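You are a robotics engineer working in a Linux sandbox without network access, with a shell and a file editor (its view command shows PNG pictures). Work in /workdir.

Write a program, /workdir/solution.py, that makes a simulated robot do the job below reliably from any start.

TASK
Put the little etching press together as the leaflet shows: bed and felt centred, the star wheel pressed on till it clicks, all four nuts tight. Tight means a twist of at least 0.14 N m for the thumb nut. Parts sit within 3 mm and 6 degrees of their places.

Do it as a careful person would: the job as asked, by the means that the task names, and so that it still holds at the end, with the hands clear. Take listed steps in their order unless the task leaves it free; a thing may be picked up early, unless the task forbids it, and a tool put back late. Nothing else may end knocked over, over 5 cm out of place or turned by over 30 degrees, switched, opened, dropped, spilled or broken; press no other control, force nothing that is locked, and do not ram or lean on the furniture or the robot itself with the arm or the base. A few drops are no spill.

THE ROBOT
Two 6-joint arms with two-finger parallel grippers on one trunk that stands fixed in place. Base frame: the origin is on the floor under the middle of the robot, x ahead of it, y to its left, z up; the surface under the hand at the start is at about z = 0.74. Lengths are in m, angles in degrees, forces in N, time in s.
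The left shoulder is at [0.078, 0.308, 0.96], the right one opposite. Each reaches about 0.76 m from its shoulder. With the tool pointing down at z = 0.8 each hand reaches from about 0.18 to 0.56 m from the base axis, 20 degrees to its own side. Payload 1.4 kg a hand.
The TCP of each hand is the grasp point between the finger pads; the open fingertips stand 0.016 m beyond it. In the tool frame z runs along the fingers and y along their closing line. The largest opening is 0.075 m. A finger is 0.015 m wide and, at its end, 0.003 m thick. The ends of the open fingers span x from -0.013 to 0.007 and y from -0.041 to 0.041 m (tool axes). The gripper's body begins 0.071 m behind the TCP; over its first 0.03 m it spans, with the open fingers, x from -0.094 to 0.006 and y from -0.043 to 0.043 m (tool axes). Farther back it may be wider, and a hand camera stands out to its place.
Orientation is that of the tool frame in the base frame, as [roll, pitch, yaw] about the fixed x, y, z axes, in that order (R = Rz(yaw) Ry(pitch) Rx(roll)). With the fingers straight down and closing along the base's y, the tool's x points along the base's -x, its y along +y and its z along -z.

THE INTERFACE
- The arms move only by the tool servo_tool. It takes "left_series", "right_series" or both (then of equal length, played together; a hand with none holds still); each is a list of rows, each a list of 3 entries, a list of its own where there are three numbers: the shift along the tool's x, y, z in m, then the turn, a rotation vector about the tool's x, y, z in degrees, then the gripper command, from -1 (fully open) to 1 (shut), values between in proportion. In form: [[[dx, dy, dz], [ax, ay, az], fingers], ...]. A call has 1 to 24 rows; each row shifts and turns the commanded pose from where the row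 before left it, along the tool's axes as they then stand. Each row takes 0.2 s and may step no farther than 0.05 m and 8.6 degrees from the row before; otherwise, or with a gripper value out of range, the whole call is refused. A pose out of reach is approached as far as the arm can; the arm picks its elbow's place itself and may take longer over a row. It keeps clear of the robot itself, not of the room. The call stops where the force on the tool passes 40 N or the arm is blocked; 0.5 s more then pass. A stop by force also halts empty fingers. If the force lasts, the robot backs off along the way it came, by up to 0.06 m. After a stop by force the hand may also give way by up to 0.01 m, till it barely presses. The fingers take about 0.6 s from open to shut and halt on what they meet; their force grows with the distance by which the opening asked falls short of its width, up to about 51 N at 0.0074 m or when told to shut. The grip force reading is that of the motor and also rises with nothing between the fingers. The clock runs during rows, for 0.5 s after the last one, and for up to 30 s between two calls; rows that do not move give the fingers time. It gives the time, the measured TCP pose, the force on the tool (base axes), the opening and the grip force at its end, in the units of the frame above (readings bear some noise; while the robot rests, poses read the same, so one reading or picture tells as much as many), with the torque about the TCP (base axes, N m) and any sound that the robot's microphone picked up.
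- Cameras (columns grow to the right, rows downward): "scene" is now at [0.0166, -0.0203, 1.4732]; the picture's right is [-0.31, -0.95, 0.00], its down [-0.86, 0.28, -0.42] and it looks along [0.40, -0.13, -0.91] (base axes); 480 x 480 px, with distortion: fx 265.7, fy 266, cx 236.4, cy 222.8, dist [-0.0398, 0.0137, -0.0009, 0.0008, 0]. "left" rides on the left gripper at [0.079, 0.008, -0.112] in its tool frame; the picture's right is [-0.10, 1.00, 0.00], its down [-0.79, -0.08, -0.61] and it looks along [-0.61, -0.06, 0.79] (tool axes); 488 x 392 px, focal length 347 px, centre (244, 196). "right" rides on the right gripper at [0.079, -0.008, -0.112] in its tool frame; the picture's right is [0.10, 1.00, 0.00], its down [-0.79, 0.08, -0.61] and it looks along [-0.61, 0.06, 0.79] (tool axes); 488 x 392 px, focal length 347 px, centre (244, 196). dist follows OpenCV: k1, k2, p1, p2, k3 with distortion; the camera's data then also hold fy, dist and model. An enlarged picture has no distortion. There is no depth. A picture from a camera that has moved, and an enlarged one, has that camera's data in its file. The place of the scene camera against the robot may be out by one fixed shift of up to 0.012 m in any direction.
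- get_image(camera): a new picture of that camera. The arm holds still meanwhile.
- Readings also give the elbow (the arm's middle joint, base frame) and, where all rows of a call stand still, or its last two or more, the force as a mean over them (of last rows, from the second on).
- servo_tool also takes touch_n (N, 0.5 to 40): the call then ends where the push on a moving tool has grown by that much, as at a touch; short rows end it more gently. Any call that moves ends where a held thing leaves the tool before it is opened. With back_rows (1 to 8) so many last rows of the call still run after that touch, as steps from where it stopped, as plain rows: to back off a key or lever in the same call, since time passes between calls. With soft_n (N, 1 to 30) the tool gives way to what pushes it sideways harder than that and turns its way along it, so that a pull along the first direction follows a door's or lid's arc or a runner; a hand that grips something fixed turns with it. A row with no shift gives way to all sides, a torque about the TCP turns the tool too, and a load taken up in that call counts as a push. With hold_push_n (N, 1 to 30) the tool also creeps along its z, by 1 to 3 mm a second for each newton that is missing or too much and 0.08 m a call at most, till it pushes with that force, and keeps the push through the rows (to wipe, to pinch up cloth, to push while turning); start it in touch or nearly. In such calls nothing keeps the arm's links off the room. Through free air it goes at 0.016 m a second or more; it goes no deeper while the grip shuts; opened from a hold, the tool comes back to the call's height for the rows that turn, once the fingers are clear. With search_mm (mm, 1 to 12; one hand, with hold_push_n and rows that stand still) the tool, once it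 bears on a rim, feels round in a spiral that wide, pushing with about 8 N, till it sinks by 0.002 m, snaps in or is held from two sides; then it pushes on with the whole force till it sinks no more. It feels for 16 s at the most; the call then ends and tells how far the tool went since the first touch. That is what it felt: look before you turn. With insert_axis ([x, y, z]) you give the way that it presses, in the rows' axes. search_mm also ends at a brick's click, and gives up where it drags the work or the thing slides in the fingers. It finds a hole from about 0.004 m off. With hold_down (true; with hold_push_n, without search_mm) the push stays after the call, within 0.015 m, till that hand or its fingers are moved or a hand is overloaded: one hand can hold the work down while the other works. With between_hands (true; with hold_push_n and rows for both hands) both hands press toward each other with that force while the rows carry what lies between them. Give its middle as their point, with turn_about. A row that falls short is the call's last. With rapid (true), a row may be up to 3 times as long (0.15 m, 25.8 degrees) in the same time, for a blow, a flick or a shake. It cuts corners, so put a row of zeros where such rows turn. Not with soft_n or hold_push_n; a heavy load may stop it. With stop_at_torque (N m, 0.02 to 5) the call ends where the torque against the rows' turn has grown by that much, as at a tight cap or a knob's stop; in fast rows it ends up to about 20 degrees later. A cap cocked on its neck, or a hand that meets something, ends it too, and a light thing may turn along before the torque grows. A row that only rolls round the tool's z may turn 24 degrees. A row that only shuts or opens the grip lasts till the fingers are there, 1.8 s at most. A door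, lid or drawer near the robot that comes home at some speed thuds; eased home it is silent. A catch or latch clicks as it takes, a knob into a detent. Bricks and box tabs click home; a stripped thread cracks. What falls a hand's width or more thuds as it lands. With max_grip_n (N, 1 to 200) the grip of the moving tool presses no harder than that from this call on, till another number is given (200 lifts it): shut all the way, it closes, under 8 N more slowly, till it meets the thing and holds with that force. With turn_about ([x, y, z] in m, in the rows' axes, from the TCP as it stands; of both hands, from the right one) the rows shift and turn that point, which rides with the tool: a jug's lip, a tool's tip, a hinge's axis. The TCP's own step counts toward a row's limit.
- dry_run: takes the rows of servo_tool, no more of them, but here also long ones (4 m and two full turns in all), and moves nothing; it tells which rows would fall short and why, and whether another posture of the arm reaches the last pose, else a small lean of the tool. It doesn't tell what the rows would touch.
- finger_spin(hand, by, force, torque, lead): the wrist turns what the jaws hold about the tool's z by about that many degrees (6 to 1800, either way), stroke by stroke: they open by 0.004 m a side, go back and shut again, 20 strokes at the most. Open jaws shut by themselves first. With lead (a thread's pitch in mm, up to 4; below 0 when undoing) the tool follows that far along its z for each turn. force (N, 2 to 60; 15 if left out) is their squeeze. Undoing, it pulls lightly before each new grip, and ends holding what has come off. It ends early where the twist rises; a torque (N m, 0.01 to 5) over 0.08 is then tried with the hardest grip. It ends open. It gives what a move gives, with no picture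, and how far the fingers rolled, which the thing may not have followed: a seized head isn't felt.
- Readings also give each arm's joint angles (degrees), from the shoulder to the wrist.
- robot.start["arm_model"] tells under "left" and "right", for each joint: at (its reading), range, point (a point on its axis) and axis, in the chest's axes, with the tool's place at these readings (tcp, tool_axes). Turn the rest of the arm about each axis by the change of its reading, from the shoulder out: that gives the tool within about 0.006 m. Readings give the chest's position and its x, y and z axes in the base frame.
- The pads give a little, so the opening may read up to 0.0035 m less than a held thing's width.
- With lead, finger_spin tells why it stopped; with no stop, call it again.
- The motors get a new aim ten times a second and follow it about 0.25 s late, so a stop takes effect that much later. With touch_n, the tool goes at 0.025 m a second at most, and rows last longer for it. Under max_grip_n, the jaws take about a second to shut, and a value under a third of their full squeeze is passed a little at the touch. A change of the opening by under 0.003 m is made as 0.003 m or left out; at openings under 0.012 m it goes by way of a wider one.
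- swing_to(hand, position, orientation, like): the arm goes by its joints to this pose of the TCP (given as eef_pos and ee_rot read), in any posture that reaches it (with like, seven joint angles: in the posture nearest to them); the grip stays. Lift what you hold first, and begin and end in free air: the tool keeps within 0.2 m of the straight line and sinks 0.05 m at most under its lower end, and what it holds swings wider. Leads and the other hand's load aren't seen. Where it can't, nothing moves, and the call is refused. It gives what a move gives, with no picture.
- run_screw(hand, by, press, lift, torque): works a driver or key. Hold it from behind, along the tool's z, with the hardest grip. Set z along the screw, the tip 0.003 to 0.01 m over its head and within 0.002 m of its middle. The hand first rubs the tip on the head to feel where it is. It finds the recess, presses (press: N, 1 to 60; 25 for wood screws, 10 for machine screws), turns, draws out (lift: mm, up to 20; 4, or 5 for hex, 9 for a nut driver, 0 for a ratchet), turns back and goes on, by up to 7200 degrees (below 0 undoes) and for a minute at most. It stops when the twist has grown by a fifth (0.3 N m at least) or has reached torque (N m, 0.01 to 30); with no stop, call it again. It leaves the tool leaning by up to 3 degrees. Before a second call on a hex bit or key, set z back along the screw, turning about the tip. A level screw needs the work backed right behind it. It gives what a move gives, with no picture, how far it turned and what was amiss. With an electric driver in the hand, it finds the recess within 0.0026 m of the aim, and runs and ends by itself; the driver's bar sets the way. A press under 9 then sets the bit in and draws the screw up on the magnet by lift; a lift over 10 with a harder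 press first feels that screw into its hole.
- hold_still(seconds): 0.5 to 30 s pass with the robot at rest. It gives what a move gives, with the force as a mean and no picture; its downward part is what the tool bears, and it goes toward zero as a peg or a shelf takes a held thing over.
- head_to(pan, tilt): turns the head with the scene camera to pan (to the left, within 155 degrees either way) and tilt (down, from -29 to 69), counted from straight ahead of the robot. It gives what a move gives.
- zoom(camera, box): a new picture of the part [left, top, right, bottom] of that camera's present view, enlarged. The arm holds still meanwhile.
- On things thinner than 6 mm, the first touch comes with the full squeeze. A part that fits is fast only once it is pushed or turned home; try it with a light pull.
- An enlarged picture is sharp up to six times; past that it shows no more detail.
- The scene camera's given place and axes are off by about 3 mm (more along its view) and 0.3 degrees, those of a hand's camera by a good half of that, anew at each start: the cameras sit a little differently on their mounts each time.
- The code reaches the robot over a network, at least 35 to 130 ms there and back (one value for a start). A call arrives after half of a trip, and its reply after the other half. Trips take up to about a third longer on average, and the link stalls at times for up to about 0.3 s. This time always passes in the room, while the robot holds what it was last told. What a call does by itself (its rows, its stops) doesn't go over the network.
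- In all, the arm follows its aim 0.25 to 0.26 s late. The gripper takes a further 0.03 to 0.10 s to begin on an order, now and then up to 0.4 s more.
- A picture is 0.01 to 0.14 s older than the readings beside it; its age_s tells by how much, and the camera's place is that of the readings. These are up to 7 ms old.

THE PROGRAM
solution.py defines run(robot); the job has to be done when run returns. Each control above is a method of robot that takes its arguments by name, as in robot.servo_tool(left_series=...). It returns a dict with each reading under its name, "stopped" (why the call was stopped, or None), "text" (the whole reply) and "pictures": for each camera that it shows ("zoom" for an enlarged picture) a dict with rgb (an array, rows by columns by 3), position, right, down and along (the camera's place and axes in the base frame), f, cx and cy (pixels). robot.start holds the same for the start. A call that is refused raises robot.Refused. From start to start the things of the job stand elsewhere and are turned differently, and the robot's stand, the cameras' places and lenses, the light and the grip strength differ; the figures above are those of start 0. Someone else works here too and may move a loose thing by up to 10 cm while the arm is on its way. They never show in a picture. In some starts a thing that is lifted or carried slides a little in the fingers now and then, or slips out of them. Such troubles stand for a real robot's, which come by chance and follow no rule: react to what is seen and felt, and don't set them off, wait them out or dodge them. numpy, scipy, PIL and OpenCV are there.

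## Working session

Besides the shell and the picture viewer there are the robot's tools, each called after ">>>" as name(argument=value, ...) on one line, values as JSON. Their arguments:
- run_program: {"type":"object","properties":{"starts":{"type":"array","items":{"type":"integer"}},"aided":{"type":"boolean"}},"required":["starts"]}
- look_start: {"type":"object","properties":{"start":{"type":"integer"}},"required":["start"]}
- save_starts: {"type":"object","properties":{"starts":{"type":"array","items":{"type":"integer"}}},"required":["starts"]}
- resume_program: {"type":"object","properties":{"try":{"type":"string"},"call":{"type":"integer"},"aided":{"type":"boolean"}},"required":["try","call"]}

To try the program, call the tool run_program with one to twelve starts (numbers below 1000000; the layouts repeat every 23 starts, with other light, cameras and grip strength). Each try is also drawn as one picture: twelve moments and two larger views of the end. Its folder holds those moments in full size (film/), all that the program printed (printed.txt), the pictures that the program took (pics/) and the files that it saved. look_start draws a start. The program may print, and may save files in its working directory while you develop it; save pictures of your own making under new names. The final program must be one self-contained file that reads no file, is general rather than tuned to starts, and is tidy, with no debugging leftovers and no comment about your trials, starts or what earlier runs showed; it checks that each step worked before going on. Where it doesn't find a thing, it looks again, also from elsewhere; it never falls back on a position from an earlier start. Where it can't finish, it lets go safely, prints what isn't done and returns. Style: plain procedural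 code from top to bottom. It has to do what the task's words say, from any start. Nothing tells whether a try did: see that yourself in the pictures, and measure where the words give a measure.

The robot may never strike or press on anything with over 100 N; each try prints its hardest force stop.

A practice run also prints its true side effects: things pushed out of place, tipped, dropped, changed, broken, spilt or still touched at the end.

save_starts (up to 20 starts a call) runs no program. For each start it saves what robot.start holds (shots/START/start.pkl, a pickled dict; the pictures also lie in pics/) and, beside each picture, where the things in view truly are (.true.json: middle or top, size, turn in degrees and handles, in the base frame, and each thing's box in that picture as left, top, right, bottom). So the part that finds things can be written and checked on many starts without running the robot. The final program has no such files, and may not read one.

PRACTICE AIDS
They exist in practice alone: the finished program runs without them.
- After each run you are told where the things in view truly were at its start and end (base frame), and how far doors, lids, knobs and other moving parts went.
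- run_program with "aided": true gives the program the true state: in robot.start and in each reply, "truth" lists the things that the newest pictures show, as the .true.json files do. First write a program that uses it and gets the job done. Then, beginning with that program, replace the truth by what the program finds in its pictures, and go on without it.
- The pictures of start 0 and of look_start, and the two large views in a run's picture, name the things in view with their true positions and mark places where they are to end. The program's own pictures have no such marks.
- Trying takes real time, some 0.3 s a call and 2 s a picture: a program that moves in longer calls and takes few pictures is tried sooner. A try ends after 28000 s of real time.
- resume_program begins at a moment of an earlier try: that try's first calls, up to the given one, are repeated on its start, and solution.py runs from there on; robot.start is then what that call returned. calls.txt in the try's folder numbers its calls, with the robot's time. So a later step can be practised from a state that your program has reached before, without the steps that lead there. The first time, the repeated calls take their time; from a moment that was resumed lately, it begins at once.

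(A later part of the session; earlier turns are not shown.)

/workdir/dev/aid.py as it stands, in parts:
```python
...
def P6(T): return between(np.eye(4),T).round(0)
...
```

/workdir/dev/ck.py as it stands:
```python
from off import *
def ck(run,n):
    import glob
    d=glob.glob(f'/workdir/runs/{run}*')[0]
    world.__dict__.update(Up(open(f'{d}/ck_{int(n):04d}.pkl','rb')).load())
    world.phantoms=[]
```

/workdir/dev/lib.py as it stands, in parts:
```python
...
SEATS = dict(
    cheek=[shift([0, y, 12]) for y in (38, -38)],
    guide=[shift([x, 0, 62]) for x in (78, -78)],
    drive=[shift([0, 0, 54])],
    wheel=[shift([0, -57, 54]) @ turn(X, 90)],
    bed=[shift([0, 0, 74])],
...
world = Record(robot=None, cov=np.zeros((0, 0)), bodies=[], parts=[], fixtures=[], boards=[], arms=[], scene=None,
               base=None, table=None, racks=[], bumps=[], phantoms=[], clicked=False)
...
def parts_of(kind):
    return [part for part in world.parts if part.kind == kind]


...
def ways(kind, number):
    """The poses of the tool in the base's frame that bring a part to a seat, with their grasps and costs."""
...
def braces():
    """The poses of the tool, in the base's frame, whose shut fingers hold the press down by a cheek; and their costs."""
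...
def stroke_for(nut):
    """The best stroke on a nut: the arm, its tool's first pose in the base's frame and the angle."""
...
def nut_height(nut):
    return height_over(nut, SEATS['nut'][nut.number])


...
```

```bash
cd /workdir; cat src/70_grasp.py src/72_stance.py
```

```text
# ---------------------------------------------------------------- choosing grasps

# How far out from its seat a part first meets the press, and how far out it may be let go.
ENTRY = dict(cheek=139, guide=13, drive=85, bed=55, felt=45, top=40, block=19, bridge=18, nut=8, wheel=13)
DROPS = dict(drive=(0, 18, 22, 26, 30, 34, 38), top=(0, 3, 6), felt=(0, 2, 4), bed=(0, 2), block=(0, 3, 6), guide=(0, 3, 6), nut=(6.5,))
ROLLERS = ('guide', 'top', 'drive')
SKEWS = np.array([(0, 0), (8, 0), (-8, 0), (0, 8), (0, -8), (7, 7), (7, -7), (-7, 7), (-7, -7), (16, 0), (-16, 0)])


def sites(kind):
    """Where a part may be pinched, but for its symmetries: the middle, the closing line, the width and a cost."""
    if kind == 'base':
        return [([78, y * s, z], axis, width, 0) for s in SIGNS for z in (48, 56)
                for y, axis, width in ((35, Y, 9.8), (35, X, 17), (39, X, 17))]
    if kind == 'cheek':
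        return [([22.75, 0, z], X, 32.5, 0) for z in (104, 98)] + [([18, 0, z], Y, 16, 2) for z in (100, 60)]
    if kind in ROLLERS:
        return [([0, y, 0], X, 14 if kind == 'guide' else 30, abs(y) / 10)
                for y in dict(guide=(0, 8, 19), top=(0, 8), drive=(0, 8, -8))[kind]]
    if kind == 'wheel':
        return [([0, 0, z], unit([1, 1, 0]), 22, abs(z - 26) / 3) for z in (28, 26)]
    if kind in ('bed', 'felt'):
        half = SHAPES[kind].high
        return [([x, 0, 0], Y, 2 * half[1], x / 30) for x in (0, 50, 56, 62, 75, 88) if x < half[0] - 7]
    if kind == 'bridge':
        return [([x, 0, z], Y, 16, x / 8 + z / 2) for x in (0, 12) for z in (0, 2)] + [([0, y, 0], Z, 10, 1) for y in (0, 4)]
    if kind == 'block':
        return [([x, 0, z], Y, 23, x / 4 + abs(z - 6) / 6) for x in (0, 4) for z in (9, 5, 0)] + \
            [([0, y, z], X, 20, 2) for y in (0, 9) for z in (10, 5, 0)] + [([0, 0, 0], Z, 28, 1)]
    return [([0, 0, z], turn(Z, 15)[:3, 0], 23.2, abs(z - 2) / 3) for z in (2, 4)]


@functools.cache
def grasps(kind):
    """The poses of the tool in a part's frame with which it can be held, with their depths, widths and costs."""
    found = []
    for centre, axis, width, cost in sites(kind):
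        a = across(axis)[0]
        around = frame(np.array(centre, float), a, axis, np.cross(a, axis)) @ turn(Y, np.arange(0, 360, 10))
        around = np.concatenate([around, around @ turn(Z, 180)])
        around = around[around[:, 2, 2] < 0] if kind in ROLLERS else around
        for depth, shallowness in ((15, 6), (12, 1.2), (8, 0), (2, 0.2)):
            tools = around @ shift([0.4 * (16 - depth) - 1, 0, -depth])
            free = apart(gripper_shape(round(width + 6)), tools, SHAPES[kind], np.eye(4), 3) > 1.8
            found += [(tool, depth, width, cost + shallowness) for tool in tools[free]]
    return Record(**dict(zip(('poses', 'depths', 'widths', 'costs'), map(np.array, zip(*found)))))


def symmetries(kind, fine=False):
    """All turns of a part that leave it as it is; with fine, all after which it sits in its seat just as well."""
    if kind in ROLLERS:
        spins = turn(Y, np.arange(0, 360, 10))
        return spins if kind == 'drive' else np.concatenate([spins, turn(Z, 180) @ spins])
    if kind == 'nut' or kind == 'wheel' and fine:
        return turn(Z, np.arange(0, 360, 15 if fine else 30))
    return twins(kind, np.eye(4), None)


def way_out(kind):
    """The direction in which a part comes off the press, in the base's frame."""
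    return -Y if kind == 'wheel' else Z


def reach_cost(arm, tools, moves=()):
    """A cost for tool poses (infinite if they are out of reach) that also have to be reached after the moves."""
    lean = angle_between(tools[..., :3, 2], -Z)
    margin = np.zeros(lean.shape)
    near = lean < 80
    for move in [0 * Z, *moves]:
        if near.any():
            now = leeway(arm, shift(np.broadcast_to(move, lean.shape + (3,))[near]) @ tools[near])
            margin[near] = np.where(margin[near] > 0, np.minimum(margin[near], now), now)
            near = margin > 2
    cost = 0.03 * (16 - margin).clip(0) ** 2 + 0.4 * (7 - margin).clip(0) ** 2 + (lean / 35) ** 2
    return np.where(near, cost, np.inf)


def room_cost(tools, widths, things, moves):
    """A cost for how near the open gripper comes to things at these poses and after the moves."""
    cost = np.zeros(len(tools))
    for width in np.unique(widths.round()):
        some = np.flatnonzero(widths.round() == width)
        shape = gripper_shape(int(min(width + 7, WIDEST)))
        room = clearance(shape, tools[some], things, 7)
        for move in moves:
            free = room > 1
            room[free] = np.minimum(room[free], clearance(shape, shift(move) @ tools[some[free]], things, 7))
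        cost[some] = np.where(room > 1, 0.25 * (7 - room) ** 2, np.inf)
    return cost


def fingertips(tools, widths):
    """The corners of the open fingers' ends."""
    return np.stack([spot(tools, [x, 0, 16]) + s * (np.asarray(widths)[..., None] / 2 + 5) * tools[..., :3, 1]
                     for x in (-5, 7) for s in SIGNS])


def ground_cost(tools, widths):
    """A cost for how near the fingertips come to the ground, and to where they have met something unseen."""
    tips = fingertips(tools, widths)
    room = (tips[..., 2] - ground(tips)).min(0)
    bumps = sum(3 * np.exp(-(norm(tips - bump) / 9) ** 2).sum(0) for bump in world.bumps)
    return np.where(room > 0.8, 0.25 * (7 - room).clip(0) ** 2 + bumps, np.inf)


def cheapest(costs, count):
    """The indices of so many of the least finite costs."""
    order = np.argsort(costs, axis=None, kind='stable')[:count]
    return order[np.isfinite(costs.flat[order])]


def picks(arm, part, T, costs, enough=12):
    """The best ways to take a part that lies at T, with these costs for its grasps; skewed ones if need be."""
    options, things, found = grasps(part.kind), obstacles(arm, [part]), []
    usable = np.flatnonzero(np.isfinite(costs))
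    pivots = shift(options.depths[usable, None] * Z)
    for skews in (SKEWS[:1], SKEWS[1:] if part.kind not in ROLLERS + ('base', 'cheek') else SKEWS[:0]):
        if not len(usable) or not len(skews) or found and min(pick.own for pick in found) < 9:
            break
        square = symmetries(part.kind)[:, None] @ options.poses[usable]
        holds = square @ pivots @ turn(np.c_[skews[:, 0], 0 * skews[:, 0], skews[:, 1]])[:, None, None] @ inverse(pivots)
        skew, _, which = np.indices(holds.shape[:3]).reshape(3, -1)
        holds, square = holds.reshape(-1, 4, 4), np.broadcast_to(square, holds.shape).reshape(-1, 4, 4)
        widths = options.widths[usable[which]] + norm(skews[skew]) / 2
        own = reach_cost(arm, T @ holds, [30 * Z]) + norm(skews[skew]) / 3
        own[options.depths[usable[which]] + widths / 2 * np.sin(np.abs(skews[skew, 0]) * RAD) > 15.5] = np.inf
        rough = own + costs[usable[which]] + ground_cost(T @ holds, widths)
        count = len(found)
        for batch in np.array_split(cheapest(rough, 1200), 12):
            room = room_cost(T @ holds[batch], widths[batch], things, [15 * Z, 35 * Z])
            for i, extra in zip(batch, room):
                if extra < np.inf and apart(gripper_shape(round(widths[i] + 6)), shift(np.arange(0, 91, 6)[:, None] * Z)
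                                            @ T @ holds[i], part.shape, T, 3).min() > 0.8:
                    found.append(Record(cost=own[i] + costs[usable[which[i]]] + extra, own=own[i] + extra, arm=arm,
                                        index=usable[which[i]], hold=holds[i], square=square[i], span=widths[i],
                                        width=options.widths[usable[which[i]]]))
            if len(found) >= count + enough:
                break
    return sorted(found, key=lambda pick: pick.cost)


def entry_cost(kind, tools, widths, things, out):
    """The costs of the room that the gripper has on its way to these poses at a seat, and the heights to let go at."""
    costs, drops = np.full(len(tools), np.inf), np.zeros(len(tools))
    todo = np.arange(len(tools))
    for drop in DROPS.get(kind, [0]):
        moves = [(ENTRY[kind] + 15 - drop) * share * out for share in (0.3, 0.65, 1)]
        cost = room_cost(shift(drop * out) @ tools[todo], widths[todo], things, moves) + drop / 3
        better = cost < costs[todo]
        costs[todo[better]], drops[todo[better]] = cost[better], drop
        todo = todo[costs[todo] > drop / 3 + 2]
    return costs, drops


@functools.cache
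def ways(kind, number):
    """The poses of the tool in the base's frame that bring a part to a seat, with their grasps and costs."""
    B, options = shift((TABLE + FEET) * Z), grasps(kind)
    order = list(SEATS)
    things = [(SHAPES['base'], B), (make_shape([box(-400, 400, -400, 400, 0, BOARD + 6)], 400), shift(TABLE * Z))]
    things += [(SWEPT_WHEEL if other_kind == 'wheel' else SHAPES[other_kind], B @ seat)
               for other_kind in order[:order.index(kind) + 1] for i, seat in enumerate(SEATS[other_kind])
               if (other_kind, i) != (kind, number)]
    tools = (SEATS[kind][number] @ symmetries(kind, True))[:, None] @ options.poses
    steep = tools[..., 2, 2] < -dict(nut=0.76, wheel=0.4).get(kind, 0.55)
    tools, index = tools[steep], np.nonzero(steep)[1]
    costs = entry_cost(kind, B @ tools, options.widths[index], things, way_out(kind))[0]
    good = np.isfinite(costs)
    return Record(tools=tools[good], index=index[good], costs=costs[good])


def about_rod(tools, angle):
    """Poses of the tool at a nut, in the base's frame, turned clockwise about the nut's rod."""
    rods = shift(np.sign(spot(tools)) * [*RODS[0], 0])
    return rods @ turn(Z, -np.asarray(angle)) @ inverse(rods) @ tools


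def push_lead(arm, u, B):
    """By how many degrees for each newton the joints' aims have to lead, to push the wheel along its shaft."""
    hub, way = spot(B, spot(SEATS['wheel'][0])), B[..., :3, 1]
    torques = [(np.cross(hub - spot(T), way) * (T[..., :3, :3] @ axis)).sum(-1) for T, axis in zip(links(arm, u), JOINT_AXES)]
    return np.stack(torques, -1) / 1000 / STIFFNESS


def work_cost(arm, kind, B, tools, stroke=60):
    """A cost for reaching these poses of the tool at a seat, with the base at B, and for pushing or turning there."""
    out = (B[..., :3, :3] @ way_out(kind)) * (ENTRY[kind] + 20)
    if kind == 'nut':
        return sum(reach_cost(arm, B @ about_rod(tools, stroke * share), [out]) for share in (0, 0.5, 1))
    costs = reach_cost(arm, B @ tools, [out])
    near = np.isfinite(costs)
    if kind == 'wheel' and near.any():
        u = solve(arm, (B @ tools)[near])
        lead = 32 * push_lead(arm, u, np.broadcast_to(B, near.shape + (4, 4))[near])
        costs[near] += (norm(lead) / 10) ** 2 + (3 - leeway(arm, forward(arm, u + lead))).clip(0)
        bracing = zip(np.moveaxis(brace_costs(other(arm), B), -1, 0), crowding(tools))
        costs += functools.reduce(np.minimum, (reach + crowd for reach, crowd in bracing), 35)
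    return costs


def seat_costs(arm, kind, number, B):
    """For each grasp, the cost of taking a part to a seat with it."""
    way, costs = ways(kind, number), np.full(len(grasps(kind).costs), np.inf)
    np.minimum.at(costs, way.index, way.costs + work_cost(arm, kind, B, way.tools))
    return costs + grasps(kind).costs


def seat_plan(arm, part, number, hold, width):
    """The best turn in its seat for a part that is held so, and the height to let go at; or None."""
    B, seats = where(world.base), SEATS[part.kind][number] @ symmetries(part.kind, True)
    costs = work_cost(arm, part.kind, B, seats @ hold)
    near = cheapest(costs, 40)
    room, drops = entry_cost(part.kind, B @ seats[near] @ hold, np.full(len(near), width), obstacles(arm, [part]),
                             B[:3, :3] @ way_out(part.kind))
    for i in cheapest(costs[near] + room, 1):
        return Record(number=number, seat=seats[near[i]], drop=drops[i], cost=costs[near[i]] + room[i])


def direct_picks(part, number, T):
    """The ways to take a part from the pose T straight to a seat, the best first."""
    found = [pick for arm in world.arms for pick in picks(arm, part, T, seat_costs(arm, part.kind, number, where(world.base)))]
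    return sorted(found, key=lambda pick: pick.cost)


@functools.cache
def braces():
    """The poses of the tool, in the base's frame, whose shut fingers hold the press down by a cheek; and their costs."""
    B = shift((TABLE + FEET) * Z)
    x, y, against, aside, heading = np.array(list(itertools.product(
        (-15.5, 15.5), (-38, 38), (-15, 0, 15, 30), (-25, -12, 0, 12, 25), range(0, 360, 45)))).T
    tools = (shift(np.c_[x, y, 124 + 0 * x]) @ turn(X, -against) @ turn(Y, aside) @ pointing(heading)
             @ shift([-1, 0, -16]))
    things = [(SHAPES['base'], B)] + [(SHAPES['cheek'], B @ seat) for seat in SEATS['cheek']]
    costs = room_cost(B @ shift(8 * Z) @ tools, np.full(len(tools), -7), things, [20 * Z, 45 * Z]) / 2
    costs += (against / 25) ** 2 + (aside / 17) ** 2 + 2 * (against < 0)
    return Record(tools=tools[costs < 6], costs=costs[costs < 6])


def crowding(tools):
    """For each brace and each of these poses of the hand at the wheel, a cost for how near the two hands come."""
    centres, radii = np.array([[90, 0, -128], [-40, 0, -80], [-44, 0, -170], [0, 0, -25]]), np.array([32, 60, 50, 28])
    ways_across = apply(braces().tools, centres)[:, None, :, None] - apply(tools, centres)[:, None]
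    return (25 - (norm(ways_across) - radii - radii[:, None]).min((2, 3))).clip(0) ** 2 / 60


def brace_costs(arm, B):
    """For each brace, the cost of reaching it with the base at B."""
    return reach_cost(arm, B[..., None, :, :] @ braces().tools, [40 * Z]) + braces().costs


# ---------------------------------------------------------------- choosing where the base stands and where to put things down

def stands_safely(poses, margin):
    return inside_table(apply(poses, np.array([[x, y, 0] for x in (98, -98) for y in (46, -46)]))).min(-1) > margin


def base_room(poses, things, wheel):
    """The clearance of the base at these poses, with its wheel if asked, from the things."""
    room = np.full(len(poses), 20.0)
    for shape, T in things:
        room = np.minimum(room, apart(FOOTPRINTS[wheel], poses, shape, T, 20))
    return room


def stances():
    """Poses for the base on the bare table: for each heading and side, the nearest that is safe and two behind it."""
    centre, fixed = spot(where(world.base)), [(body.shape, body.T) for body in world.boards + world.fixtures]
    found = []
    for yaw in range(0, 360, 15):
        for y in np.arange(-180, 181, 20) + centre[1].round(-1):
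            row = shift([[x, y, TABLE + FEET] for x in range(260, 620, 6)]) @ turn(Z, yaw)
            found += list(row[stands_safely(row, 7)][:11:5])
    found = np.array(found)
    return found[base_room(found, fixed, False) > 8]


def stance_costs(kind, number, poses):
    """The cost of bringing a loose part of a kind to a seat, for each of these poses of the base."""
    options, way = grasps(kind), ways(kind, number)
    best = np.full(len(poses), np.inf)
    for arm in world.arms:
        lying_at = [where(part) for part in parts_of(kind) if part.found and not part.seated]
        takes = [reach_cost(arm, (T @ symmetries(kind))[:, None] @ options.poses, [30 * Z]).min(0) for T in lying_at]
        regrasp = dict(cheek=25, wheel=32, drive=16, top=14).get(kind, 8)
        costs = way.costs + (options.costs + np.mean(np.minimum(takes or [np.zeros(len(options.costs))], regrasp), axis=0))[way.index]
        order = cheapest(costs, len(costs))
        some = order[np.unique((way.tools[order, :3, :3] * 3).round().reshape(-1, 9), axis=0, return_index=True)[1]]
        best = np.minimum(best, (costs[some] + work_cost(arm, kind, poses[:, None], way.tools[some])).min(1))
    if list(SEATS).index(kind) >= list(SEATS).index('wheel'):
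        best[base_room(poses, [(body.shape, body.T) for body in world.boards + world.fixtures], True) < 6] = np.inf
    return best.clip(max=200) + (45 - inside_table(spot(poses, spot(SEATS[kind][number]))).clip(max=45)) / 20


def mounted():
    return [part for part in world.parts if part.seated]


def open_seats(kind):
    return [number for number in range(len(SEATS[kind])) if number not in [part.number for part in parts_of(kind) if part.seated]]


@functools.cache
def handles():
    """The grasps on the posts of the bare base: their poses, widths, costs and corners (0 to 3)."""
    options, B = grasps('base'), shift((TABLE + FEET) * Z)
    steep = np.flatnonzero((options.poses[:, 2, 2] < -0.45) & (options.costs < 1))
    poses = (symmetries('base')[:, None] @ options.poses[steep]).reshape(-1, 4, 4)
    widths, costs = np.tile(options.widths[steep], 2), np.tile(options.costs[steep], 2)
    costs = costs + room_cost(B @ poses, widths, [(SHAPES['base'], B)], [15 * Z, 35 * Z, 70 * Z])
    good = costs < 8
    return Record(poses=poses[good], widths=widths[good], costs=costs[good], corners=(poses[good, :2, 3] > 0) @ [2, 1])


def yaw_of(T):
    return np.arctan2(T[..., 1, 0], T[..., 0, 0]) / RAD


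def carry_costs(poses):
    """For each two of these poses of the base, the cost of carrying it between them by two opposite posts."""
    options = handles()
    left, right = (reach_cost(arm, poses[:, None] @ options.poses, [25 * Z]) + options.costs for arm in world.arms)

    def at_both(costs):
        return np.array([np.maximum(costs, row).min(1, initial=np.inf) for row in costs])

    reach = np.min([at_both(left[:, options.corners == k]) + at_both(right[:, options.corners == 3 - k]) for k in range(4)], axis=0)
    turned = np.abs((yaw_of(poses)[:, None] - yaw_of(poses) + 180) % 360 - 180)
    return np.where(turned < 106, 14 + reach / 2 + turned / 40 + norm(spot(poses)[:, None] - spot(poses)) / 100, np.inf)


def job_costs(poses):
    """The cost of the whole job for each of these poses of the base."""
    return sum(stance_costs(kind, number, poses) for kind in SEATS for number in range(len(SEATS[kind])))


def better_stances(places, costs):
    """Poses to carry the base to next, on its way to the best of the places; none if it may as well stay."""
    here = flat(where(world.base))[None]
    poses, costs = np.concatenate([here, places]), np.r_[job_costs(here), costs]
    hops = carry_costs(poses)
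    hops[0], hops[:, 0] = hops[0].clip(max=45), np.inf
    to_go = (shortest_path(hops) + costs).min(1)
    better = cheapest(hops[0] + to_go, 12)
    return poses[better[to_go[better] < to_go[0]]] if to_go[0] < costs[0] else []


def free_places(part, shunned):
    """Poses in which a part can be put down on open, level ground, clear of the shunned shapes too."""
    things = [(body.shape, where(body)) for body in world.parts + world.fixtures if body is not part and body.found]
    things += shunned + world.racks
    spots = np.array(list(itertools.product(range(240, 600, 12), range(-620, 621, 12), [TABLE + BOARD + 3])), float)
    reach = np.min([norm((spots - SHOULDER * [1, side, 1])[:, :2]) for side in SIGNS], axis=0)
    spots = spots[(reach > 230) & (reach < 500) & (inside_table(spots) > 40)]
    room = np.min([gap(shape, apply(inverse(T), spots), 90) for shape, T in things], axis=0)
    yaws = turn(Z, np.arange(0, 360, 30) if part.kind != 'nut' else [0])
    ways_to_lie = [(rest, yaws if rest[2, 2] ** 2 > 0.9 else turn(Z, np.arange(0, 360, 30))) for rest in rests(part.kind)]
    turns = np.concatenate([spins @ rest for rest, spins in ways_to_lie[:dict(nut=3, block=4, bridge=2).get(part.kind, 1)]])
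    turns = turns @ shift(-(part.shape.low + part.shape.high) / 2)
    found, spacing = [], np.full(len(spots), np.inf)
    for i in np.argsort(-room.clip(max=70) - inside_table(spots).clip(max=70) / 3):
        if room[i] > 30 and spacing[i] > 40 and len(found) < 40:
            poses = grounded(part.shape, shift(spots[i]) @ turns)
            rim = apply(poses, part.shape.corners * 1.1 + 4 * np.sign(part.shape.corners))
            level = (np.ptp(ground(rim), axis=1) == 0) & (inside_table(rim).min(1) > 15)
            if level.any():
                poses = poses[level]
                found.append(poses[np.min([apart(part.shape, poses, shape, T, 20) for shape, T in things], axis=0) > 16])
                spacing = np.minimum(spacing, norm(spots - spots[i]))
    return np.concatenate(found + [np.zeros((0, 4, 4))])


def lying_costs(arm, kind, places, index):
    """The costs of reaching the grasps with these indices on a part at each of the places."""
    options = grasps(kind)
    tools = places[:, None, None] @ symmetries(kind)[:, None] @ options.poses[index]
    return (reach_cost(arm, tools, [30 * Z]) + ground_cost(tools, options.widths[index])).min(1)


def onward_costs(part, places, B):
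    """The cost of getting a part from each of the places to a seat, with the base at B."""
    best = 40 + angle_between(places[:, :3, 2], Z) / 5 * (part.kind not in ROLLERS)
    for arm in world.arms:
        costs = np.min([seat_costs(arm, part.kind, number, B) for number in open_seats(part.kind)], axis=0)
        depths = grasps(part.kind).depths
        index = np.concatenate([cheapest(np.where(depths == depth, costs, np.inf), 12) for depth in np.unique(depths)])
        if len(index):
            best = np.minimum(best, (costs[index] + lying_costs(arm, part.kind, places, index)).min(1))
    return best


def place_plan(arm, part, hold, width, places, onward):
    """The best of the places to put down a part that is held so (with a cost); or None."""
    poses = (places[:, None] @ symmetries(part.kind)).reshape(-1, 4, 4)
    costs = np.repeat(onward, len(poses) // len(places)) + reach_cost(arm, poses @ hold, [30 * Z])
    near = cheapest(costs + ground_cost(poses @ hold, width), 60)
    total = costs[near] + room_cost(poses[near] @ hold, np.full(len(near), width), obstacles(arm, [part]), [30 * Z])
    for i in cheapest(total, 1):
        return Record(T=poses[near[i]], cost=total[i])


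def detour_picks(part, places, onward):
    """The ways to take a part to one of the places, the best first."""
    options, found = grasps(part.kind), []
    for arm in world.arms:
        near = reach_cost(arm, (where(part) @ symmetries(part.kind))[:, None] @ options.poses).min(0)
        index = cheapest(np.minimum(near, 30) + options.costs, 4000 // len(symmetries(part.kind)))
        costs = np.full(len(options.costs), np.inf)
        for some in np.array_split(cheapest(onward + np.arange(len(onward)) % 7 / 7, 150), 10):
            totals = onward[some, None] + lying_costs(arm, part.kind, places[some], index)
            costs[index] = np.minimum(costs[index], totals.min(0, initial=np.inf))
        found += picks(arm, part, where(part), costs + options.costs)
    return sorted(found, key=lambda pick: pick.cost)
```

```bash
cd /workdir; cat src/75_skills.py src/80_base.py
```

```text
# ---------------------------------------------------------------- taking and letting go

SQUEEZE = dict(felt=6, nut=25)


def lifted(T, height):
    return shift(height * Z) @ T


def use(arm):
    """Get the other arm out of the way."""
    if not other(arm).load:
        park(other(arm))


def hover_above(arm, tool, opening, least=20):
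    """The lowest pose so far over a pose of the tool that it, and what it holds, keeps well clear of everything."""
    heights = np.arange(0, 186, 5)
    poses, things = lifted(tool, heights[:, None]), obstacles(arm)
    room = clearance(gripper_shape(round(opening)), poses, things, 12)
    if arm.load:
        room = np.minimum(room, clearance(arm.load.shape, poses @ arm.load.T, things, 12))
    margins = leeway(arm, poses)
    in_reach = np.minimum.accumulate(margins) > min(1, margins[0] - 1)
    return poses[np.where(in_reach, room + 10 * heights.clip(max=least), -np.inf).argmax()]


def opening_for(arm, tool, width):
    """How wide to open at a pose of the tool, so as to be about as far from the part as from what is next to it."""
    openings = np.minimum(width + np.array([6, 8, 11, 14, 18]), WIDEST).round().astype(int)
    things = obstacles(arm)
    rooms = [min(apart(gripper_shape(w), tool[None], shape, T, 9)[0] for shape, T in things) for w in openings]
    return openings[np.argmax(rooms)]


def note_bump(pick):
    """Remember where the fingertips were when a grasp failed."""
    world.bumps += list(fingertips(pick.arm.tool, pick.span).reshape(2, 2, 3).mean(0))


def reach_for(part, pick):
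    """Bring the open fingers round a part; False if it is not where it was expected."""
    arm, planned = pick.arm, where(part)

    def target():
        return (where(part) if part is world.base else nearest_twin(part.kind, where(part), planned)) @ pick.hold

    use(arm)
    opening = opening_for(arm, target(), pick.span)
    set_fingers(arm, opening)
    travel(arm, hover_above(arm, target(), opening))
    if part is not world.base:
        loosen(part, six((2, 1), (1, 2)))
    if not look(arm.camera, [part]):
        part.found = part.seated
        search(zoom(arm.camera, np.zeros(2), arm.camera.size), [part], 0.66)
        world.phantoms.append(spot(planned))
        return False
    if not alike(part.kind, where(part), planned, 14, 12) or leeway(arm, target()) < 0:
        return False
    poses = shift(np.arange(8, spot(arm.tool)[2] - spot(target())[2] + 9, 2.)[:, None] * Z) @ target()
    room = clearance(gripper_shape(round(pick.width - 4)), poses, [(part.shape, where(part))], 5)
    over = 8 + 2 * (np.flatnonzero(room < 4).max(initial=-1) + 1)
    run_up = plan_run_up(arm, target(), Z)
    slide(arm, lifted(target(), over + 14))
    arrive(arm, lifted(target(), over + 4), run_up)
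    look(arm.camera, [part])
    for _ in range(3):
        if arrive(arm, lifted(target(), over - 2), run_up) < 1:
            break
    if feel_toward(arm, target(), 3):
        note_bump(pick)
        slide(arm, lifted(arm.tool, over))
        loosen(part, six((3, 1), (2, 5)))
        return False
    steer(arm, target(), 1.8, 1)
    pick.closing = (target() @ inverse(pick.hold) @ pick.square)[:3, 1]
    pick.middle = spot(target() @ inverse(pick.hold) @ pick.square, PINCH)
    return True


def grip(part, pick):
    """Take hold of a part; False if that did not work."""
    arm = pick.arm
    if not reach_for(part, pick):
        return False
    opening = arm.opening
    set_fingers(arm, 0, max_grip_n=SQUEEZE.get(part.kind, 200))
    if not -7 < arm.opening - pick.width < 3:
        note_bump(pick)
        set_fingers(arm, opening)
        slide(arm, hover_above(arm, arm.tool, opening))
        loosen(part, six((5, 1), (3, 10)))
        return False
    attach(part, arm)
    arm.load, arm.width, arm.gripped = part, pick.width, arm.opening
    if part is not world.base:
        middle = spot(inverse(arm.tool), pick.middle)
        part.T = shift(middle * [1, 0, 1]) @ turn(swing(arm.tool[:3, :3].T @ pick.closing, Y)) @ shift(-middle) @ part.T
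    loosen(part, np.array([0.8, 1.2, 0.8, 2, 2, 2]))
    return True


def let_go(arm, onto, spare=8):
    """Open the fingers a little; the part stays on the base or (None) in the room."""
    relax(arm)
    part, arm.load = arm.load, None
    attach(part, onto)
    loosen(part, six(1.5, 2))
    set_fingers(arm, min(arm.width + spare, WIDEST))


def withdraw(arm):
    """Take a hand up until it is well clear; empty fingers first go back along themselves where that is freer."""
    steps = np.arange(3, 31, 3)[:, None]
    up, back = (room_along(arm, solve(arm, shift(steps * way) @ arm.tool), 3, False).min() for way in (Z, -arm.tool[:3, 2]))
    if back > up + 1 and not arm.load:
        slide(arm, arm.tool @ shift(-25 * Z), 8)
    slide(arm, hover_above(arm, arm.tool, arm.opening, 30), 6 if arm.load else 8)


def take(part, pick):
    """Grip a part, lift it and see how it sits in the fingers; False if that did not work."""
    if not grip(part, pick):
        return False
    part.source = where(part)
    withdraw(pick.arm)
    unsettle(pick.arm)
    look(pick.arm.camera, [part])
    return True


def put_down(arm, T):
    """Set the load down on the table or a board, at about the pose T."""
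    part = arm.load
    travel(arm, lifted(T, 25) @ inverse(part.T))
    look(arm.camera, [part])
    T = nearest_twin(part.kind, T, where(part))
    slide(arm, lifted(T, 8) @ inverse(part.T))
    feel_toward(arm, lifted(T, -4) @ inverse(part.T), 2)
    let_go(arm, None)
    withdraw(arm)
    restart(part, lying(part.kind, where(part))[0], six((4, 2), (2, 6)))
    part.found = bool(look(arm.camera, [part]))


def shunned_by_base():
    """The room round the base, as shapes and poses, in which nothing is to be put down."""
    return [(make_shape([box(-135, 135, -125, 85, 0, 150)], 50), where(world.base))]


def set_aside(part, shunned, B, most=np.inf):
    """Try to move a loose part to a free place from which it can best be taken to the base at B.

    False if there is no way to do so that costs less than most.
    """
    places = free_places(part, shunned)
    onward = onward_costs(part, places, B)
    for pick in detour_picks(part, places, onward)[:8]:
        if pick.cost < most and place_plan(pick.arm, part, pick.square, pick.width, places, onward):
            if take(part, pick):
                put_away(pick.arm, places, onward)
            return True
    return False


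def put_away(arm, places, onward):
    """Put the load down at the best of the places, or else where it came from."""
    plan = place_plan(arm, arm.load, inverse(arm.load.T), arm.width, places, onward)
    put_down(arm, plan.T if plan else arm.load.source)


def stow(arm):
    """Put the load down where it can best be taken up again."""
    places = free_places(arm.load, shunned_by_base())
    put_away(arm, places, onward_costs(arm.load, places, where(world.base)))


def loose_parts():
    return [part for part in world.parts[1:] if part.found and part.on is None]


def take_costs(part, places):
    """The cost of reaching a part at each of the places, whatever lies around it."""
    index = np.arange(len(grasps(part.kind).costs))
    return np.min([lying_costs(arm, part.kind, places, index).min(1) for arm in world.arms], axis=0)


def hooks(part):
    """Ways to swing an end of a long, flat part nearer with the shut fingers behind it, in the part's frame."""
    T, half, found = where(part), part.shape.high, []
    up = np.sign(T[2, 2])
    depth = min(6.5, spot(T)[2] + half[2] - ground(spot(T)[None])[0] - 1.5)
    others = [(neighbour.shape, where(neighbour)) for neighbour in world.parts if neighbour.found and neighbour is not part]
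    for end, side, angle in itertools.product(SIGNS, SIGNS, (15, 25, 35, 45)):
        pivot = shift(-0.55 * end * half[0] * X)
        swings = pivot @ turn(Z, -end * side * np.linspace(0, angle, angle // 2)) @ inverse(pivot)
        after = T @ swings[-1:]
        nearer = spot(T)[0] - spot(after[0])[0]
        cost = min(onward_costs(part, after, where(world.base))[0], 20 + take_costs(part, after)[0]) + angle / 8 - nearer / 20
        cost += sum((4 - apart(part.shape, T @ swings, shape, A, 4)).max() / 2 for shape, A in others)
        for arm, lean in itertools.product(world.arms, range(10, 51, 10)):
            tip = [end * (half[0] - 14), side * (half[1] + 2.5 + depth * np.tan(lean * RAD)), up * (half[2] - depth)]
            tools = swings @ shift(tip) @ turn(X, 90 - 90 * up) @ pointing(90 * side * up, lean) @ shift([-7, 0, -16])
            reach = reach_cost(arm, T @ tools, [25 * Z]).max()
            if nearer > 0 and reach < np.inf and clearance(gripper_shape(0), T @ tools[::2], obstacles(arm, [part])).min() > 1:
                found.append(Record(arm=arm, tools=tools, swing=swings[-1], cost=cost + reach + lean / 20))
    return found


def draw_nearer(part):
    """Try to swing a flat part that is out of reach toward the robot; False if there is no way."""
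    far = part.kind in RAISED and take_costs(part, where(part)[None])[0] > 4
    hook = min(hooks(part) if far else [], key=lambda hook: hook.cost, default=None)
    if hook is None:
        return False
    arm, planned = hook.arm, where(part)
    use(arm)
    set_fingers(arm, 0, max_grip_n=15)
    travel(arm, lifted(planned @ hook.tools[0], 25))
    for height in (14, 8):
        loosen(part, six((2, 1), (1, 2)))
        part.found = bool(look(arm.camera, [part]))
        if not part.found or not alike(part.kind, where(part), planned, 14, 12):
            return True
        T = nearest_twin(part.kind, where(part), planned)
        steer(arm, lifted(T @ hook.tools[0], height))
    feel_toward(arm, T @ hook.tools[0], 3)
    follow(arm, T @ hook.tools[1:], touch_n=14)
    withdraw(arm)
    restart(part, T @ hook.swing, six(10, 10))
    part.found = False
    return True


def get_at(part, shunned, B):
    """Set a part aside; if it cannot be taken, first draw it nearer or take away what lies next to it."""
    def distance(neighbour):
        return apart(neighbour.shape, where(neighbour)[None], part.shape, where(part), 70)[0]

    if part.kind in RAISED and (set_aside(part, shunned, B, 45) or draw_nearer(part)) or set_aside(part, shunned, B):
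        return
    around = (make_shape([rod(-60 * Z, 60 * Z, part.shape.radius + 60)], 50), shift(spot(where(part))))
    for neighbour in sorted(loose_parts(), key=distance):
        if neighbour is not part and distance(neighbour) < 70 and set_aside(neighbour, shunned + [around], B):
            return
    part.found = False
    world.phantoms.append(spot(where(part)))
    raise Trouble(f'no way to take the {part.kind}')


# ---------------------------------------------------------------- moving the base

CARRY_HEIGHT = 24


def flat(T):
    """The pose of the base on the table that is nearest to T."""
    return shift([*spot(T)[:2], TABLE + FEET]) @ turn(Z, yaw_of(T))


def straight_path(goal):
    here = flat(where(world.base))
    step = between(here, goal)
    return nudge(here, step * np.linspace(0, 1, int(max(norm(step[:3]) / 8, abs(step[5]) / 3)) + 3)[:, None])


def blockers(poses, wheel=False):
    """The loose parts that lie in the way of the base, with its wheel if asked, at any of these poses."""
    return [part for part in loose_parts() if base_room(poses, [(part.shape, where(part))], wheel).min() < 8]


def post_picks(arm, corner, path):
    """The best ways for an arm to hold a post all along a path of the base."""
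    options, found = handles(), []
    some = np.flatnonzero(options.corners == corner)
    tools = path[:, None] @ options.poses[some]
    costs = options.costs[some] + reach_cost(arm, tools, [(CARRY_HEIGHT + 8) * Z]).max(0)
    things = obstacles(arm, [world.base])
    for i in cheapest(costs, 12):
        hold, width = options.poses[some[i]], options.widths[some[i]]
        passes = np.concatenate([tools[[0, -1], i], lifted(tools[:, i], CARRY_HEIGHT)])
        if clearance(gripper_shape(round(width + 10)), passes, things).min() > 8:
            found.append(Record(arm=arm, hold=hold, square=hold, width=width, span=width, cost=costs[i]))
    return found


def hands_apart(left, right, path):
    """The least distance between the two arms while they carry the base along a path."""
    room = 30.0
    for B in path[[0, len(path) // 2, -1]]:
        first, second = ([(gripper_shape(round(pick.width + 10)), B @ pick.hold)] + limbs(pick.arm, solve(pick.arm, B @ pick.hold))
                         for pick in (left, right))
        room = min([room] + [clearance(shape, T[None], second, 30)[0] for shape, T in first])
    return room


def carry_picks(path):
    """The grasps with which both hands carry the base along a path; or None."""
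    pairs = [(left, right) for corner in range(4) for left, right in
             itertools.product(post_picks(world.arms[0], corner, path), post_picks(world.arms[1], 3 - corner, path))]
    for left, right in sorted(pairs, key=lambda pair: pair[0].cost + pair[1].cost)[:40]:
        if hands_apart(left, right, path) > 25:
            return [left, right]


def together(arms, holds, path, loaded=True):
    """Move the hands that hold the base along a path of it; unless they are to stay loaded, they end up slack."""
    aims, fade = [], np.linspace(1, 0, len(path))[1:, None]
    for arm, hold in zip(arms, holds):
        tools = nudge(path[1:] @ hold, fade * between(path[0] @ hold, arm.tool))
        lead = between(forward(arm, arm.read), arm.aim) * (1 + 0 * fade if loaded else fade)
        poses = nudge(aims_for(arm, solve(arm, tools)), lead)
        aims.append((arm, np.concatenate([poses, poses[-1:]])))
    return servo(aims)


def find_base(arm):
    """Look where the base has got to on the table."""
    base, expected = world.base, flat(where(world.base))
    restart(base, expected, six((6, 0.3), (0.05, 4)))
    base.found = True
    if not look(arm.camera, [base]) or base.last.score < 0.66:
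        for arm in world.arms:
            park(arm)
        base.found = False
        search(surroundings(shift([50 * X + 50 * Y, -50 * X - 50 * Y]) @ expected), [base])
        if not base.found:
            raise Trouble('the base is not where it was left')
        base.T = nearest_twin('base', base.T, expected)
    look(world.scene, [base])


def haul(picks, path):
    """Carry the base along a path with two hands, or pull it with one."""
    arms = [pick.arm for pick in picks]
    try:
        if all(grip(world.base, pick) for pick in picks):
            holds = [inverse(path[0]) @ arm.tool for arm in arms]
            high = lifted(path, CARRY_HEIGHT if len(arms) == 2 else 8)
            together(arms, holds, nudge(path[0], between(path[0], high[0]) * np.linspace(0, 1, 8)[:, None]))
            together(arms, holds, high[[0] * 5])
            if not together(arms, holds, high):
                together(arms, holds, high[[-1] * 4])
            there = flat(arms[0].tool @ inverse(holds[0]))
            if norm(between(there, path[-1])[:2]) < 15:
                there = path[-1]
            together(arms, holds, nudge(there, between(path[0], high[0]) * np.linspace(1, 0.15, 12)[:, None]), False)
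    finally:
        holding = [arm for arm in arms if arm.load]
        for arm in holding:
            let_go(arm, None)
        for arm in holding:
            withdraw(arm)
    find_base(arms[-1])


def pull_nearer():
    """Pull the base some way by one post, to where both hands can take it; False if there is no such way."""
    here, options = flat(where(world.base)), []
    fixed = [(body.shape, body.T) for body in world.boards + world.fixtures]
    for corner, length in itertools.product(range(4), (50, 90)):
        path = straight_path(here @ shift(length * unit([(corner // 2 - 0.5) * 168, (corner % 2 - 0.5) * 73, 0])))
        gain = spot(here)[0] - spot(path[-1])[0]
        if gain > 10 and stands_safely(path[-1], 10) and base_room(path[2:], fixed, False).min() > 6:
            cost = min(carry_costs(path[-1:])[0, 0], 60) - gain / 20
            options += [(cost + pick.cost, pick, path) for arm in world.arms for pick in post_picks(arm, corner, path)]
    if options:
        _, pick, path = min(options, key=lambda option: option[0])
        clear_and_haul([pick], path, path[2:])
    return bool(options)


def clear_and_haul(picks, path, swept):
    """Move the base along a path, unless a part that lies where it sweeps has to be set aside first."""
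    for part in blockers(swept):
        return get_at(part, [(FOOTPRINTS[1], T) for T in path], path[-1])
    haul(picks, path)


def move_base(goals):
    """Move the base to the first of these poses that it can be carried to, or else nearer; False if it stays."""
    for goal in goals:
        path = straight_path(goal)
        picks = carry_picks(path)
        if picks:
            clear_and_haul(picks, path, np.concatenate([lifted(path, CARRY_HEIGHT - 4), path[-1:]]))
            return True
    return pull_nearer()


def place_base():
    """Bring the base to where the arms can best work on it."""
    places = stances()
    costs = job_costs(places)
    for _ in range(10):
        find_missing()
        goals = better_stances(places, costs)
        if not len(goals) or not move_base(goals):
            return
```

```bash
cd /workdir; cat src/85_seat.py
```

```text
# ---------------------------------------------------------------- bringing parts to their seats

LAYERS = ('bed', 'felt')


def true_seat(kind, seat):
    """A seat, shifted sideways as far as the parts that form it are seen to be off their own places."""
    offsets = []
    for host in mounted():
        if (kind, host.kind) == ('felt', 'bed'):
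            return shift((spot(host.T) - spot(host.T).clip(-1, 1)) * X) @ seat
        if (kind, host.kind) == ('wheel', 'drive'):
            offsets.append(spot(host.T, -70 * Y) - spot(SEATS['drive'][0], -70 * Y))
        elif kind in ('drive', 'top', 'block') and host.kind == 'cheek' and spot(host.T)[1] * spot(seat)[1] > -500:
            offsets.append(spot(host.T, 112 * Z) - spot(SEATS['cheek'][host.number], 112 * Z))
    return shift(np.mean(offsets or [0 * Z], axis=0).clip(-1.5, 1.5) * (way_out(kind) == 0)) @ seat


def seat_miss(part, seat):
    """The step from where a part is to its seat, in the base's axes."""
    T, seat = inverse(where(world.base)) @ where(part), true_seat(part.kind, seat)
    miss = between(nearest_twin(part.kind, T, seat), seat)
    if part.kind in ROLLERS + ('nut', 'wheel'):
        miss[5 if part.kind == 'nut' else 4] = 0
    return miss


def height_over(part, seat):
    return -seat_miss(part, seat)[:3] @ way_out(part.kind)


def off_line(part, seat):
    """How far a part is to the side of the line along which it goes to its seat."""
    return norm(np.cross(seat_miss(part, seat)[:3], way_out(part.kind)))


def over_seat(arm, seat, height):
    """The pose of the tool that holds its load so far out from a seat."""
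    kind = arm.load.kind
    return where(world.base) @ shift(height * way_out(kind)) @ true_seat(kind, seat) @ inverse(arm.load.T)


def measure(part, seat, cameras):
    """Look at a part, its seat and the press around that; say whether the part was seen."""
    points = np.concatenate([apply(T, part.shape.corners) for T in (where(part), where(world.base) @ seat)])
    kinds = ('cheek', 'drive', 'bridge') + LAYERS * (part.kind in LAYERS)
    near = [neighbour for neighbour in mounted() if neighbour is not part and neighbour.kind in kinds]
    seen = [body for camera in cameras for body in look(camera, [world.base] + near + [part], points, 25)]
    if world.base not in seen and world.base.last.amount > 60 and follow_base(surroundings([where(world.base)])):
        raise Trouble('the base has been moved')
    return part in seen


def best_view(arm, part):
    """A free pose of the tool from which its camera sees most of a part."""
    points, views = apply(where(part), part.shape.probes), []
    for aside, pitch in itertools.product((0, -45, 45), (-20, 5, 30)):
        try:
            tool = vantage(arm, points.mean(0), 200 + part.shape.radius, aside, pitch)
        except Trouble:
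            continue
        seen = in_sight(points, spot(tool @ arm.camera.T), [(shape, T, 0.5) for shape, T in obstacles(arm, [part])])
        views.append((seen.mean() - norm(spot(tool) - points.mean(0)) / 2000, tool))
    return max(views, key=lambda view: view[0])[1] if views else None


def second_look(arm, part, seat):
    """Have an empty hand look at a part and its seat from the side; say whether the part was seen."""
    tool = best_view(arm, part)
    if tool is None:
        return False
    travel(arm, tool)
    seen = measure(part, seat, [arm.camera])
    park(arm)
    return seen


def line_up(arm, seat, run_up, aside):
    """Bring the load, by sight, to just outside the press on its line to a seat, or so far aside of that."""
    part, height = arm.load, ENTRY[arm.load.kind] + 3.5
    if not run_up.count:
        arrive(arm, over_seat(arm, seat, height + 6), run_up)
        measure(part, seat, [arm.camera, world.scene])
    for attempt in range(5):
        arrive(arm, over_seat(arm, aside @ seat, height), run_up)
        if not attempt:
            measure(part, seat, [arm.camera, world.scene])
        if off_line(part, aside @ seat) < 0.6 + 0.15 * attempt and abs(height_over(part, seat) - height) < 2.5:
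            return


def push_in(arm, push, **options):
    """Push the load toward its seat with a force."""
    axis = arm.tool[:3, :3].T @ where(world.base)[:3, :3] @ -way_out(arm.load.kind)
    return servo([(arm, [arm.aim] * 10)], hold_push_n=push, insert_axis=axis.tolist(), **options)


def after_contact(arm, seat):
    """See how far out from its seat the load is, now that it may have been pushed about."""
    unsettle(arm)
    loosen(arm.load, six(0.3, 0.5))
    measure(arm.load, seat, [arm.camera, world.scene])
    return height_over(arm.load, seat)


def lower(arm, plan, aside, searching):
    """Move the load on until it is near enough to its seat to be let go; False if it gets stuck."""
    kind = arm.load.kind
    inside = max(ENTRY[kind] - 13, plan.drop or -2.5)
    stuck = feel_toward(arm, over_seat(arm, aside @ plan.seat, inside), 1.6)
    if not stuck and inside > (plan.drop or -2.5):
        stuck = feel_toward(arm, over_seat(arm, plan.seat, plan.drop or -2.5), 5, 14)
    reached = np.inf
    while (height := after_contact(arm, plan.seat)) > plan.drop + (2 if stuck else 3.5):
        if height > reached - 2:
            return False
        reached = height
        if stuck and (height > ENTRY[kind] - 5 or kind == 'block'):
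            if not searching:
                return False
            push_in(arm, 8, search_mm=7)
        stuck = feel_toward(arm, over_seat(arm, plan.seat, plan.drop or -2.5), 3, 14)
    return True


def lay_true(arm, plan):
    """Lift the bed or the felt a little and lay it down anew, until it is in the middle."""
    aside = np.zeros(3)
    for _ in range(4):
        if off_line(arm.load, plan.seat) < 1:
            return
        slide(arm, over_seat(arm, shift(aside) @ plan.seat, plan.drop + 10), 4)
        feel_toward(arm, over_seat(arm, shift(aside) @ plan.seat, plan.drop or -1), 3)
        after_contact(arm, plan.seat)
        aside += seat_miss(arm.load, plan.seat)[:3] * [0.6, 0.3, 0]


def insert(arm, plan):
    """Bring the load into its seat; after each failure, try again a little to another side."""
    part, entry, out = arm.load, ENTRY[arm.load.kind], way_out(arm.load.kind)
    travel(arm, over_seat(arm, plan.seat, entry + 18))
    measure(part, plan.seat, [arm.camera])
    run_up = plan_run_up(arm, arm.tool, where(world.base)[:3, :3] @ out)
    near, far = circle(0 * Z, out, 1.3, 5)[0][[0, 2, 4, 1, 3]], circle(0 * Z, out, 2.2, 6)[0][[0, 3, 1, 4, 2, 5]]
    for attempt, aside in enumerate(shift([0 * Z, 0 * Z, *near, 0 * Z, *far])):
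        if attempt in (1, 7):
            second_look(other(arm), part, plan.seat)
        line_up(arm, plan.seat, run_up, aside)
        searching = attempt >= dict(wheel=1, block=2).get(part.kind, 7)
        if lower(arm, plan, aside, searching) and (part.kind != 'nut' or start_thread(arm, plan.number)):
            return
        slide(arm, over_seat(arm, plan.seat, entry + 10), 5)
        unsettle(arm)
        run_up.count = 0
    raise Trouble(f'the {part.kind} does not go in')


def sits(part, number):
    """Whether a part is in a seat; a nut or the wheel may still have some way to go, and a roller has end play."""
    seat = SEATS[part.kind][number]
    miss, height = seat_miss(part, seat), height_over(part, seat)
    deep = abs(height) < 2.5 or 0 < height < dict(nut=12, wheel=7).get(part.kind, 0)
    aside = norm(miss[:2] * [1, 0.6]) if part.kind in ROLLERS else off_line(part, seat)
    return deep and aside < 2.2 and norm(miss[3:]) < dict(bridge=9, nut=9, wheel=6).get(part.kind, 4)


def unseat(part):
    attach(part, None)
    part.seated, part.number, part.twist, part.tight = False, None, 0.0, False


def release(arm, plan):
    """Let go of a part at its seat and check that it sits there."""
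    part = arm.load
    let_go(arm, world.base)
    withdraw(arm)
    seat = lifted(plan.seat, ENTRY['nut'] - 0.5) if part.kind == 'nut' else plan.seat
    for again in (False, True):
        restart(part, where(world.base) @ seat, six(1.5, 2), world.base)
        part.found = second_look(arm, part, seat) if again else measure(part, seat, [arm.camera, world.scene])
        if part.found and sits(part, plan.number):
            part.seated, part.number = True, plan.number
            return
    unseat(part)
    raise Trouble(f'the {part.kind} does not sit right')


def fetch(loose, number):
    """Take one of some loose parts such that it can go to a seat; return the arm and the plan, or None for now."""
    options = [(pick, part) for part in loose for pick in direct_picks(part, number, where(part))[:6]]
    best = Record(cost=np.inf)
    for pick, part in sorted(options, key=lambda option: option[0].cost):
        plan = seat_plan(pick.arm, part, number, pick.square, pick.width) if pick.cost < best.cost - 2 else None
        if plan and max(pick.cost, pick.own + plan.cost) < best.cost:
            best = Record(cost=max(pick.cost, pick.own + plan.cost), pick=pick, part=part)
    if best.cost == np.inf:
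        return get_at(loose[0], shunned_by_base(), where(world.base))
    if take(best.part, best.pick):
        plan = seat_plan(best.pick.arm, best.part, number, inverse(best.part.T), best.pick.width)
        return (best.pick.arm, plan) if plan else stow(best.pick.arm)


def advance(kind):
    """Do the next thing that brings a part of a kind nearer to its seat."""
    find_missing()
    loose = [part for part in loose_parts() if part.kind == kind]
    if not loose:
        for part in parts_of(kind):
            part.sought = False
        world.phantoms = []
        raise Trouble(f'a {kind} is not to be found')
    for part, number in itertools.product(loose, open_seats(kind)):
        if sits(part, number):
            attach(part, world.base)
            part.seated, part.number = True, number
            return
    strays = blockers(where(world.base)[None], kind == 'wheel')
    if strays and strays[0].kind != kind:
        return get_at(strays[0], shunned_by_base(), where(world.base))
    number = open_seats(kind)[0]
    fetched = fetch(strays[:1] or loose, number)
    if fetched:
        arm, plan = fetched
        world.clicked &= kind != 'wheel'
        insert(arm, plan)
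        if kind in LAYERS:
            lay_true(arm, plan)
        if kind == 'wheel':
            press_home(arm, plan.seat)
        release(arm, plan)


def mount(kind):
    """Bring all parts of a kind to their seats."""
    for _ in range(5 * len(SEATS[kind]) + 5):
        if open_seats(kind):
            advance(kind)
    if open_seats(kind):
        raise Trouble(f'no headway with the {kind}')
    if kind == 'wheel' and not world.clicked:
        press_again(parts_of('wheel')[0])
        if not world.clicked:
            raise Trouble('the wheel does not click')
```

```bash
cd /workdir/dev; cat > t2.py <<'E'
from ck import *
import cProfile,pstats
ck('034_start0',1203)
for p in world.parts: p.twist=0;p.drags=[];p.tight=False
t=time.time();b=braces();print(len(b.costs),time.time()-t)
for k in SEATS:
    t=time.time();[ways(k,n) for n in range(len(SEATS[k]))];print(k,len(ways(k,0).costs),f'{time.time()-t:.1f}',end='; ')
for nut in parts_of('nut'):
    if nut.seated:
        t=time.time();s=stroke_for(nut);print(nut.number,s.arm.name,s.angle,round(s.cost,1),P6(s.tool),nut_height(nut),f'{time.time()-t:.1f}')
E
python3 t2.py; ls ../runs/034_start0/ck_* | tail -20 | xargs -n1 basename | tr '\n' ' '; ls ../runs/034_start4/ck_* | xargs -n1 basename | tr '\n' ' '
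```

```text
224 0.375415563583374
cheek 426 0.8; guide 1600 13.0; drive 66 4.1; wheel 522 0.8; bed 444 2.2; felt 348 2.3; top 328 3.8; block 1154 5.7; bridge 226 1.4; nut 3074 15.3; 2 right 150 8.8 [ -28.   37.  166. -110.  143.    0.] 7.90114061275699 7.8
3 right 150 6.5 [ -28.  -39.  166.  143. -110.    0.] 3.1564546080012406 1.6
1 right 150 7.5 [  29.  -41.  166. -138.  106.   12.] 3.100579037481566 2.2
0 right 150 9.0 [  29.   35.  166. -138.  106.   12.] 7.046547283899031 3.1
ck_0792.pkl ck_0829.pkl ck_0841.pkl ck_0859.pkl ck_0864.pkl ck_0994.pkl ck_0996.pkl ck_1087.pkl ck_1203.pkl ck_1220.pkl ck_1249.pkl ck_1266.pkl ck_1284.pkl ck_1427.pkl ck_1447.pkl ck_1449.pkl ck_1467.pkl ck_1484.pkl ck_1497.pkl ck_1505.pkl ck_0036.pkl ck_0098.pkl ck_0136.pkl ck_0157.pkl ck_0176.pkl ck_0213.pkl ck_0243.pkl ck_0272.pkl ck_0310.pkl ck_0336.pkl ck_0437.pkl ck_0538.pkl ck_0594.pkl ck_0699.pkl ck_0804.pkl ck_0909.pkl 
```

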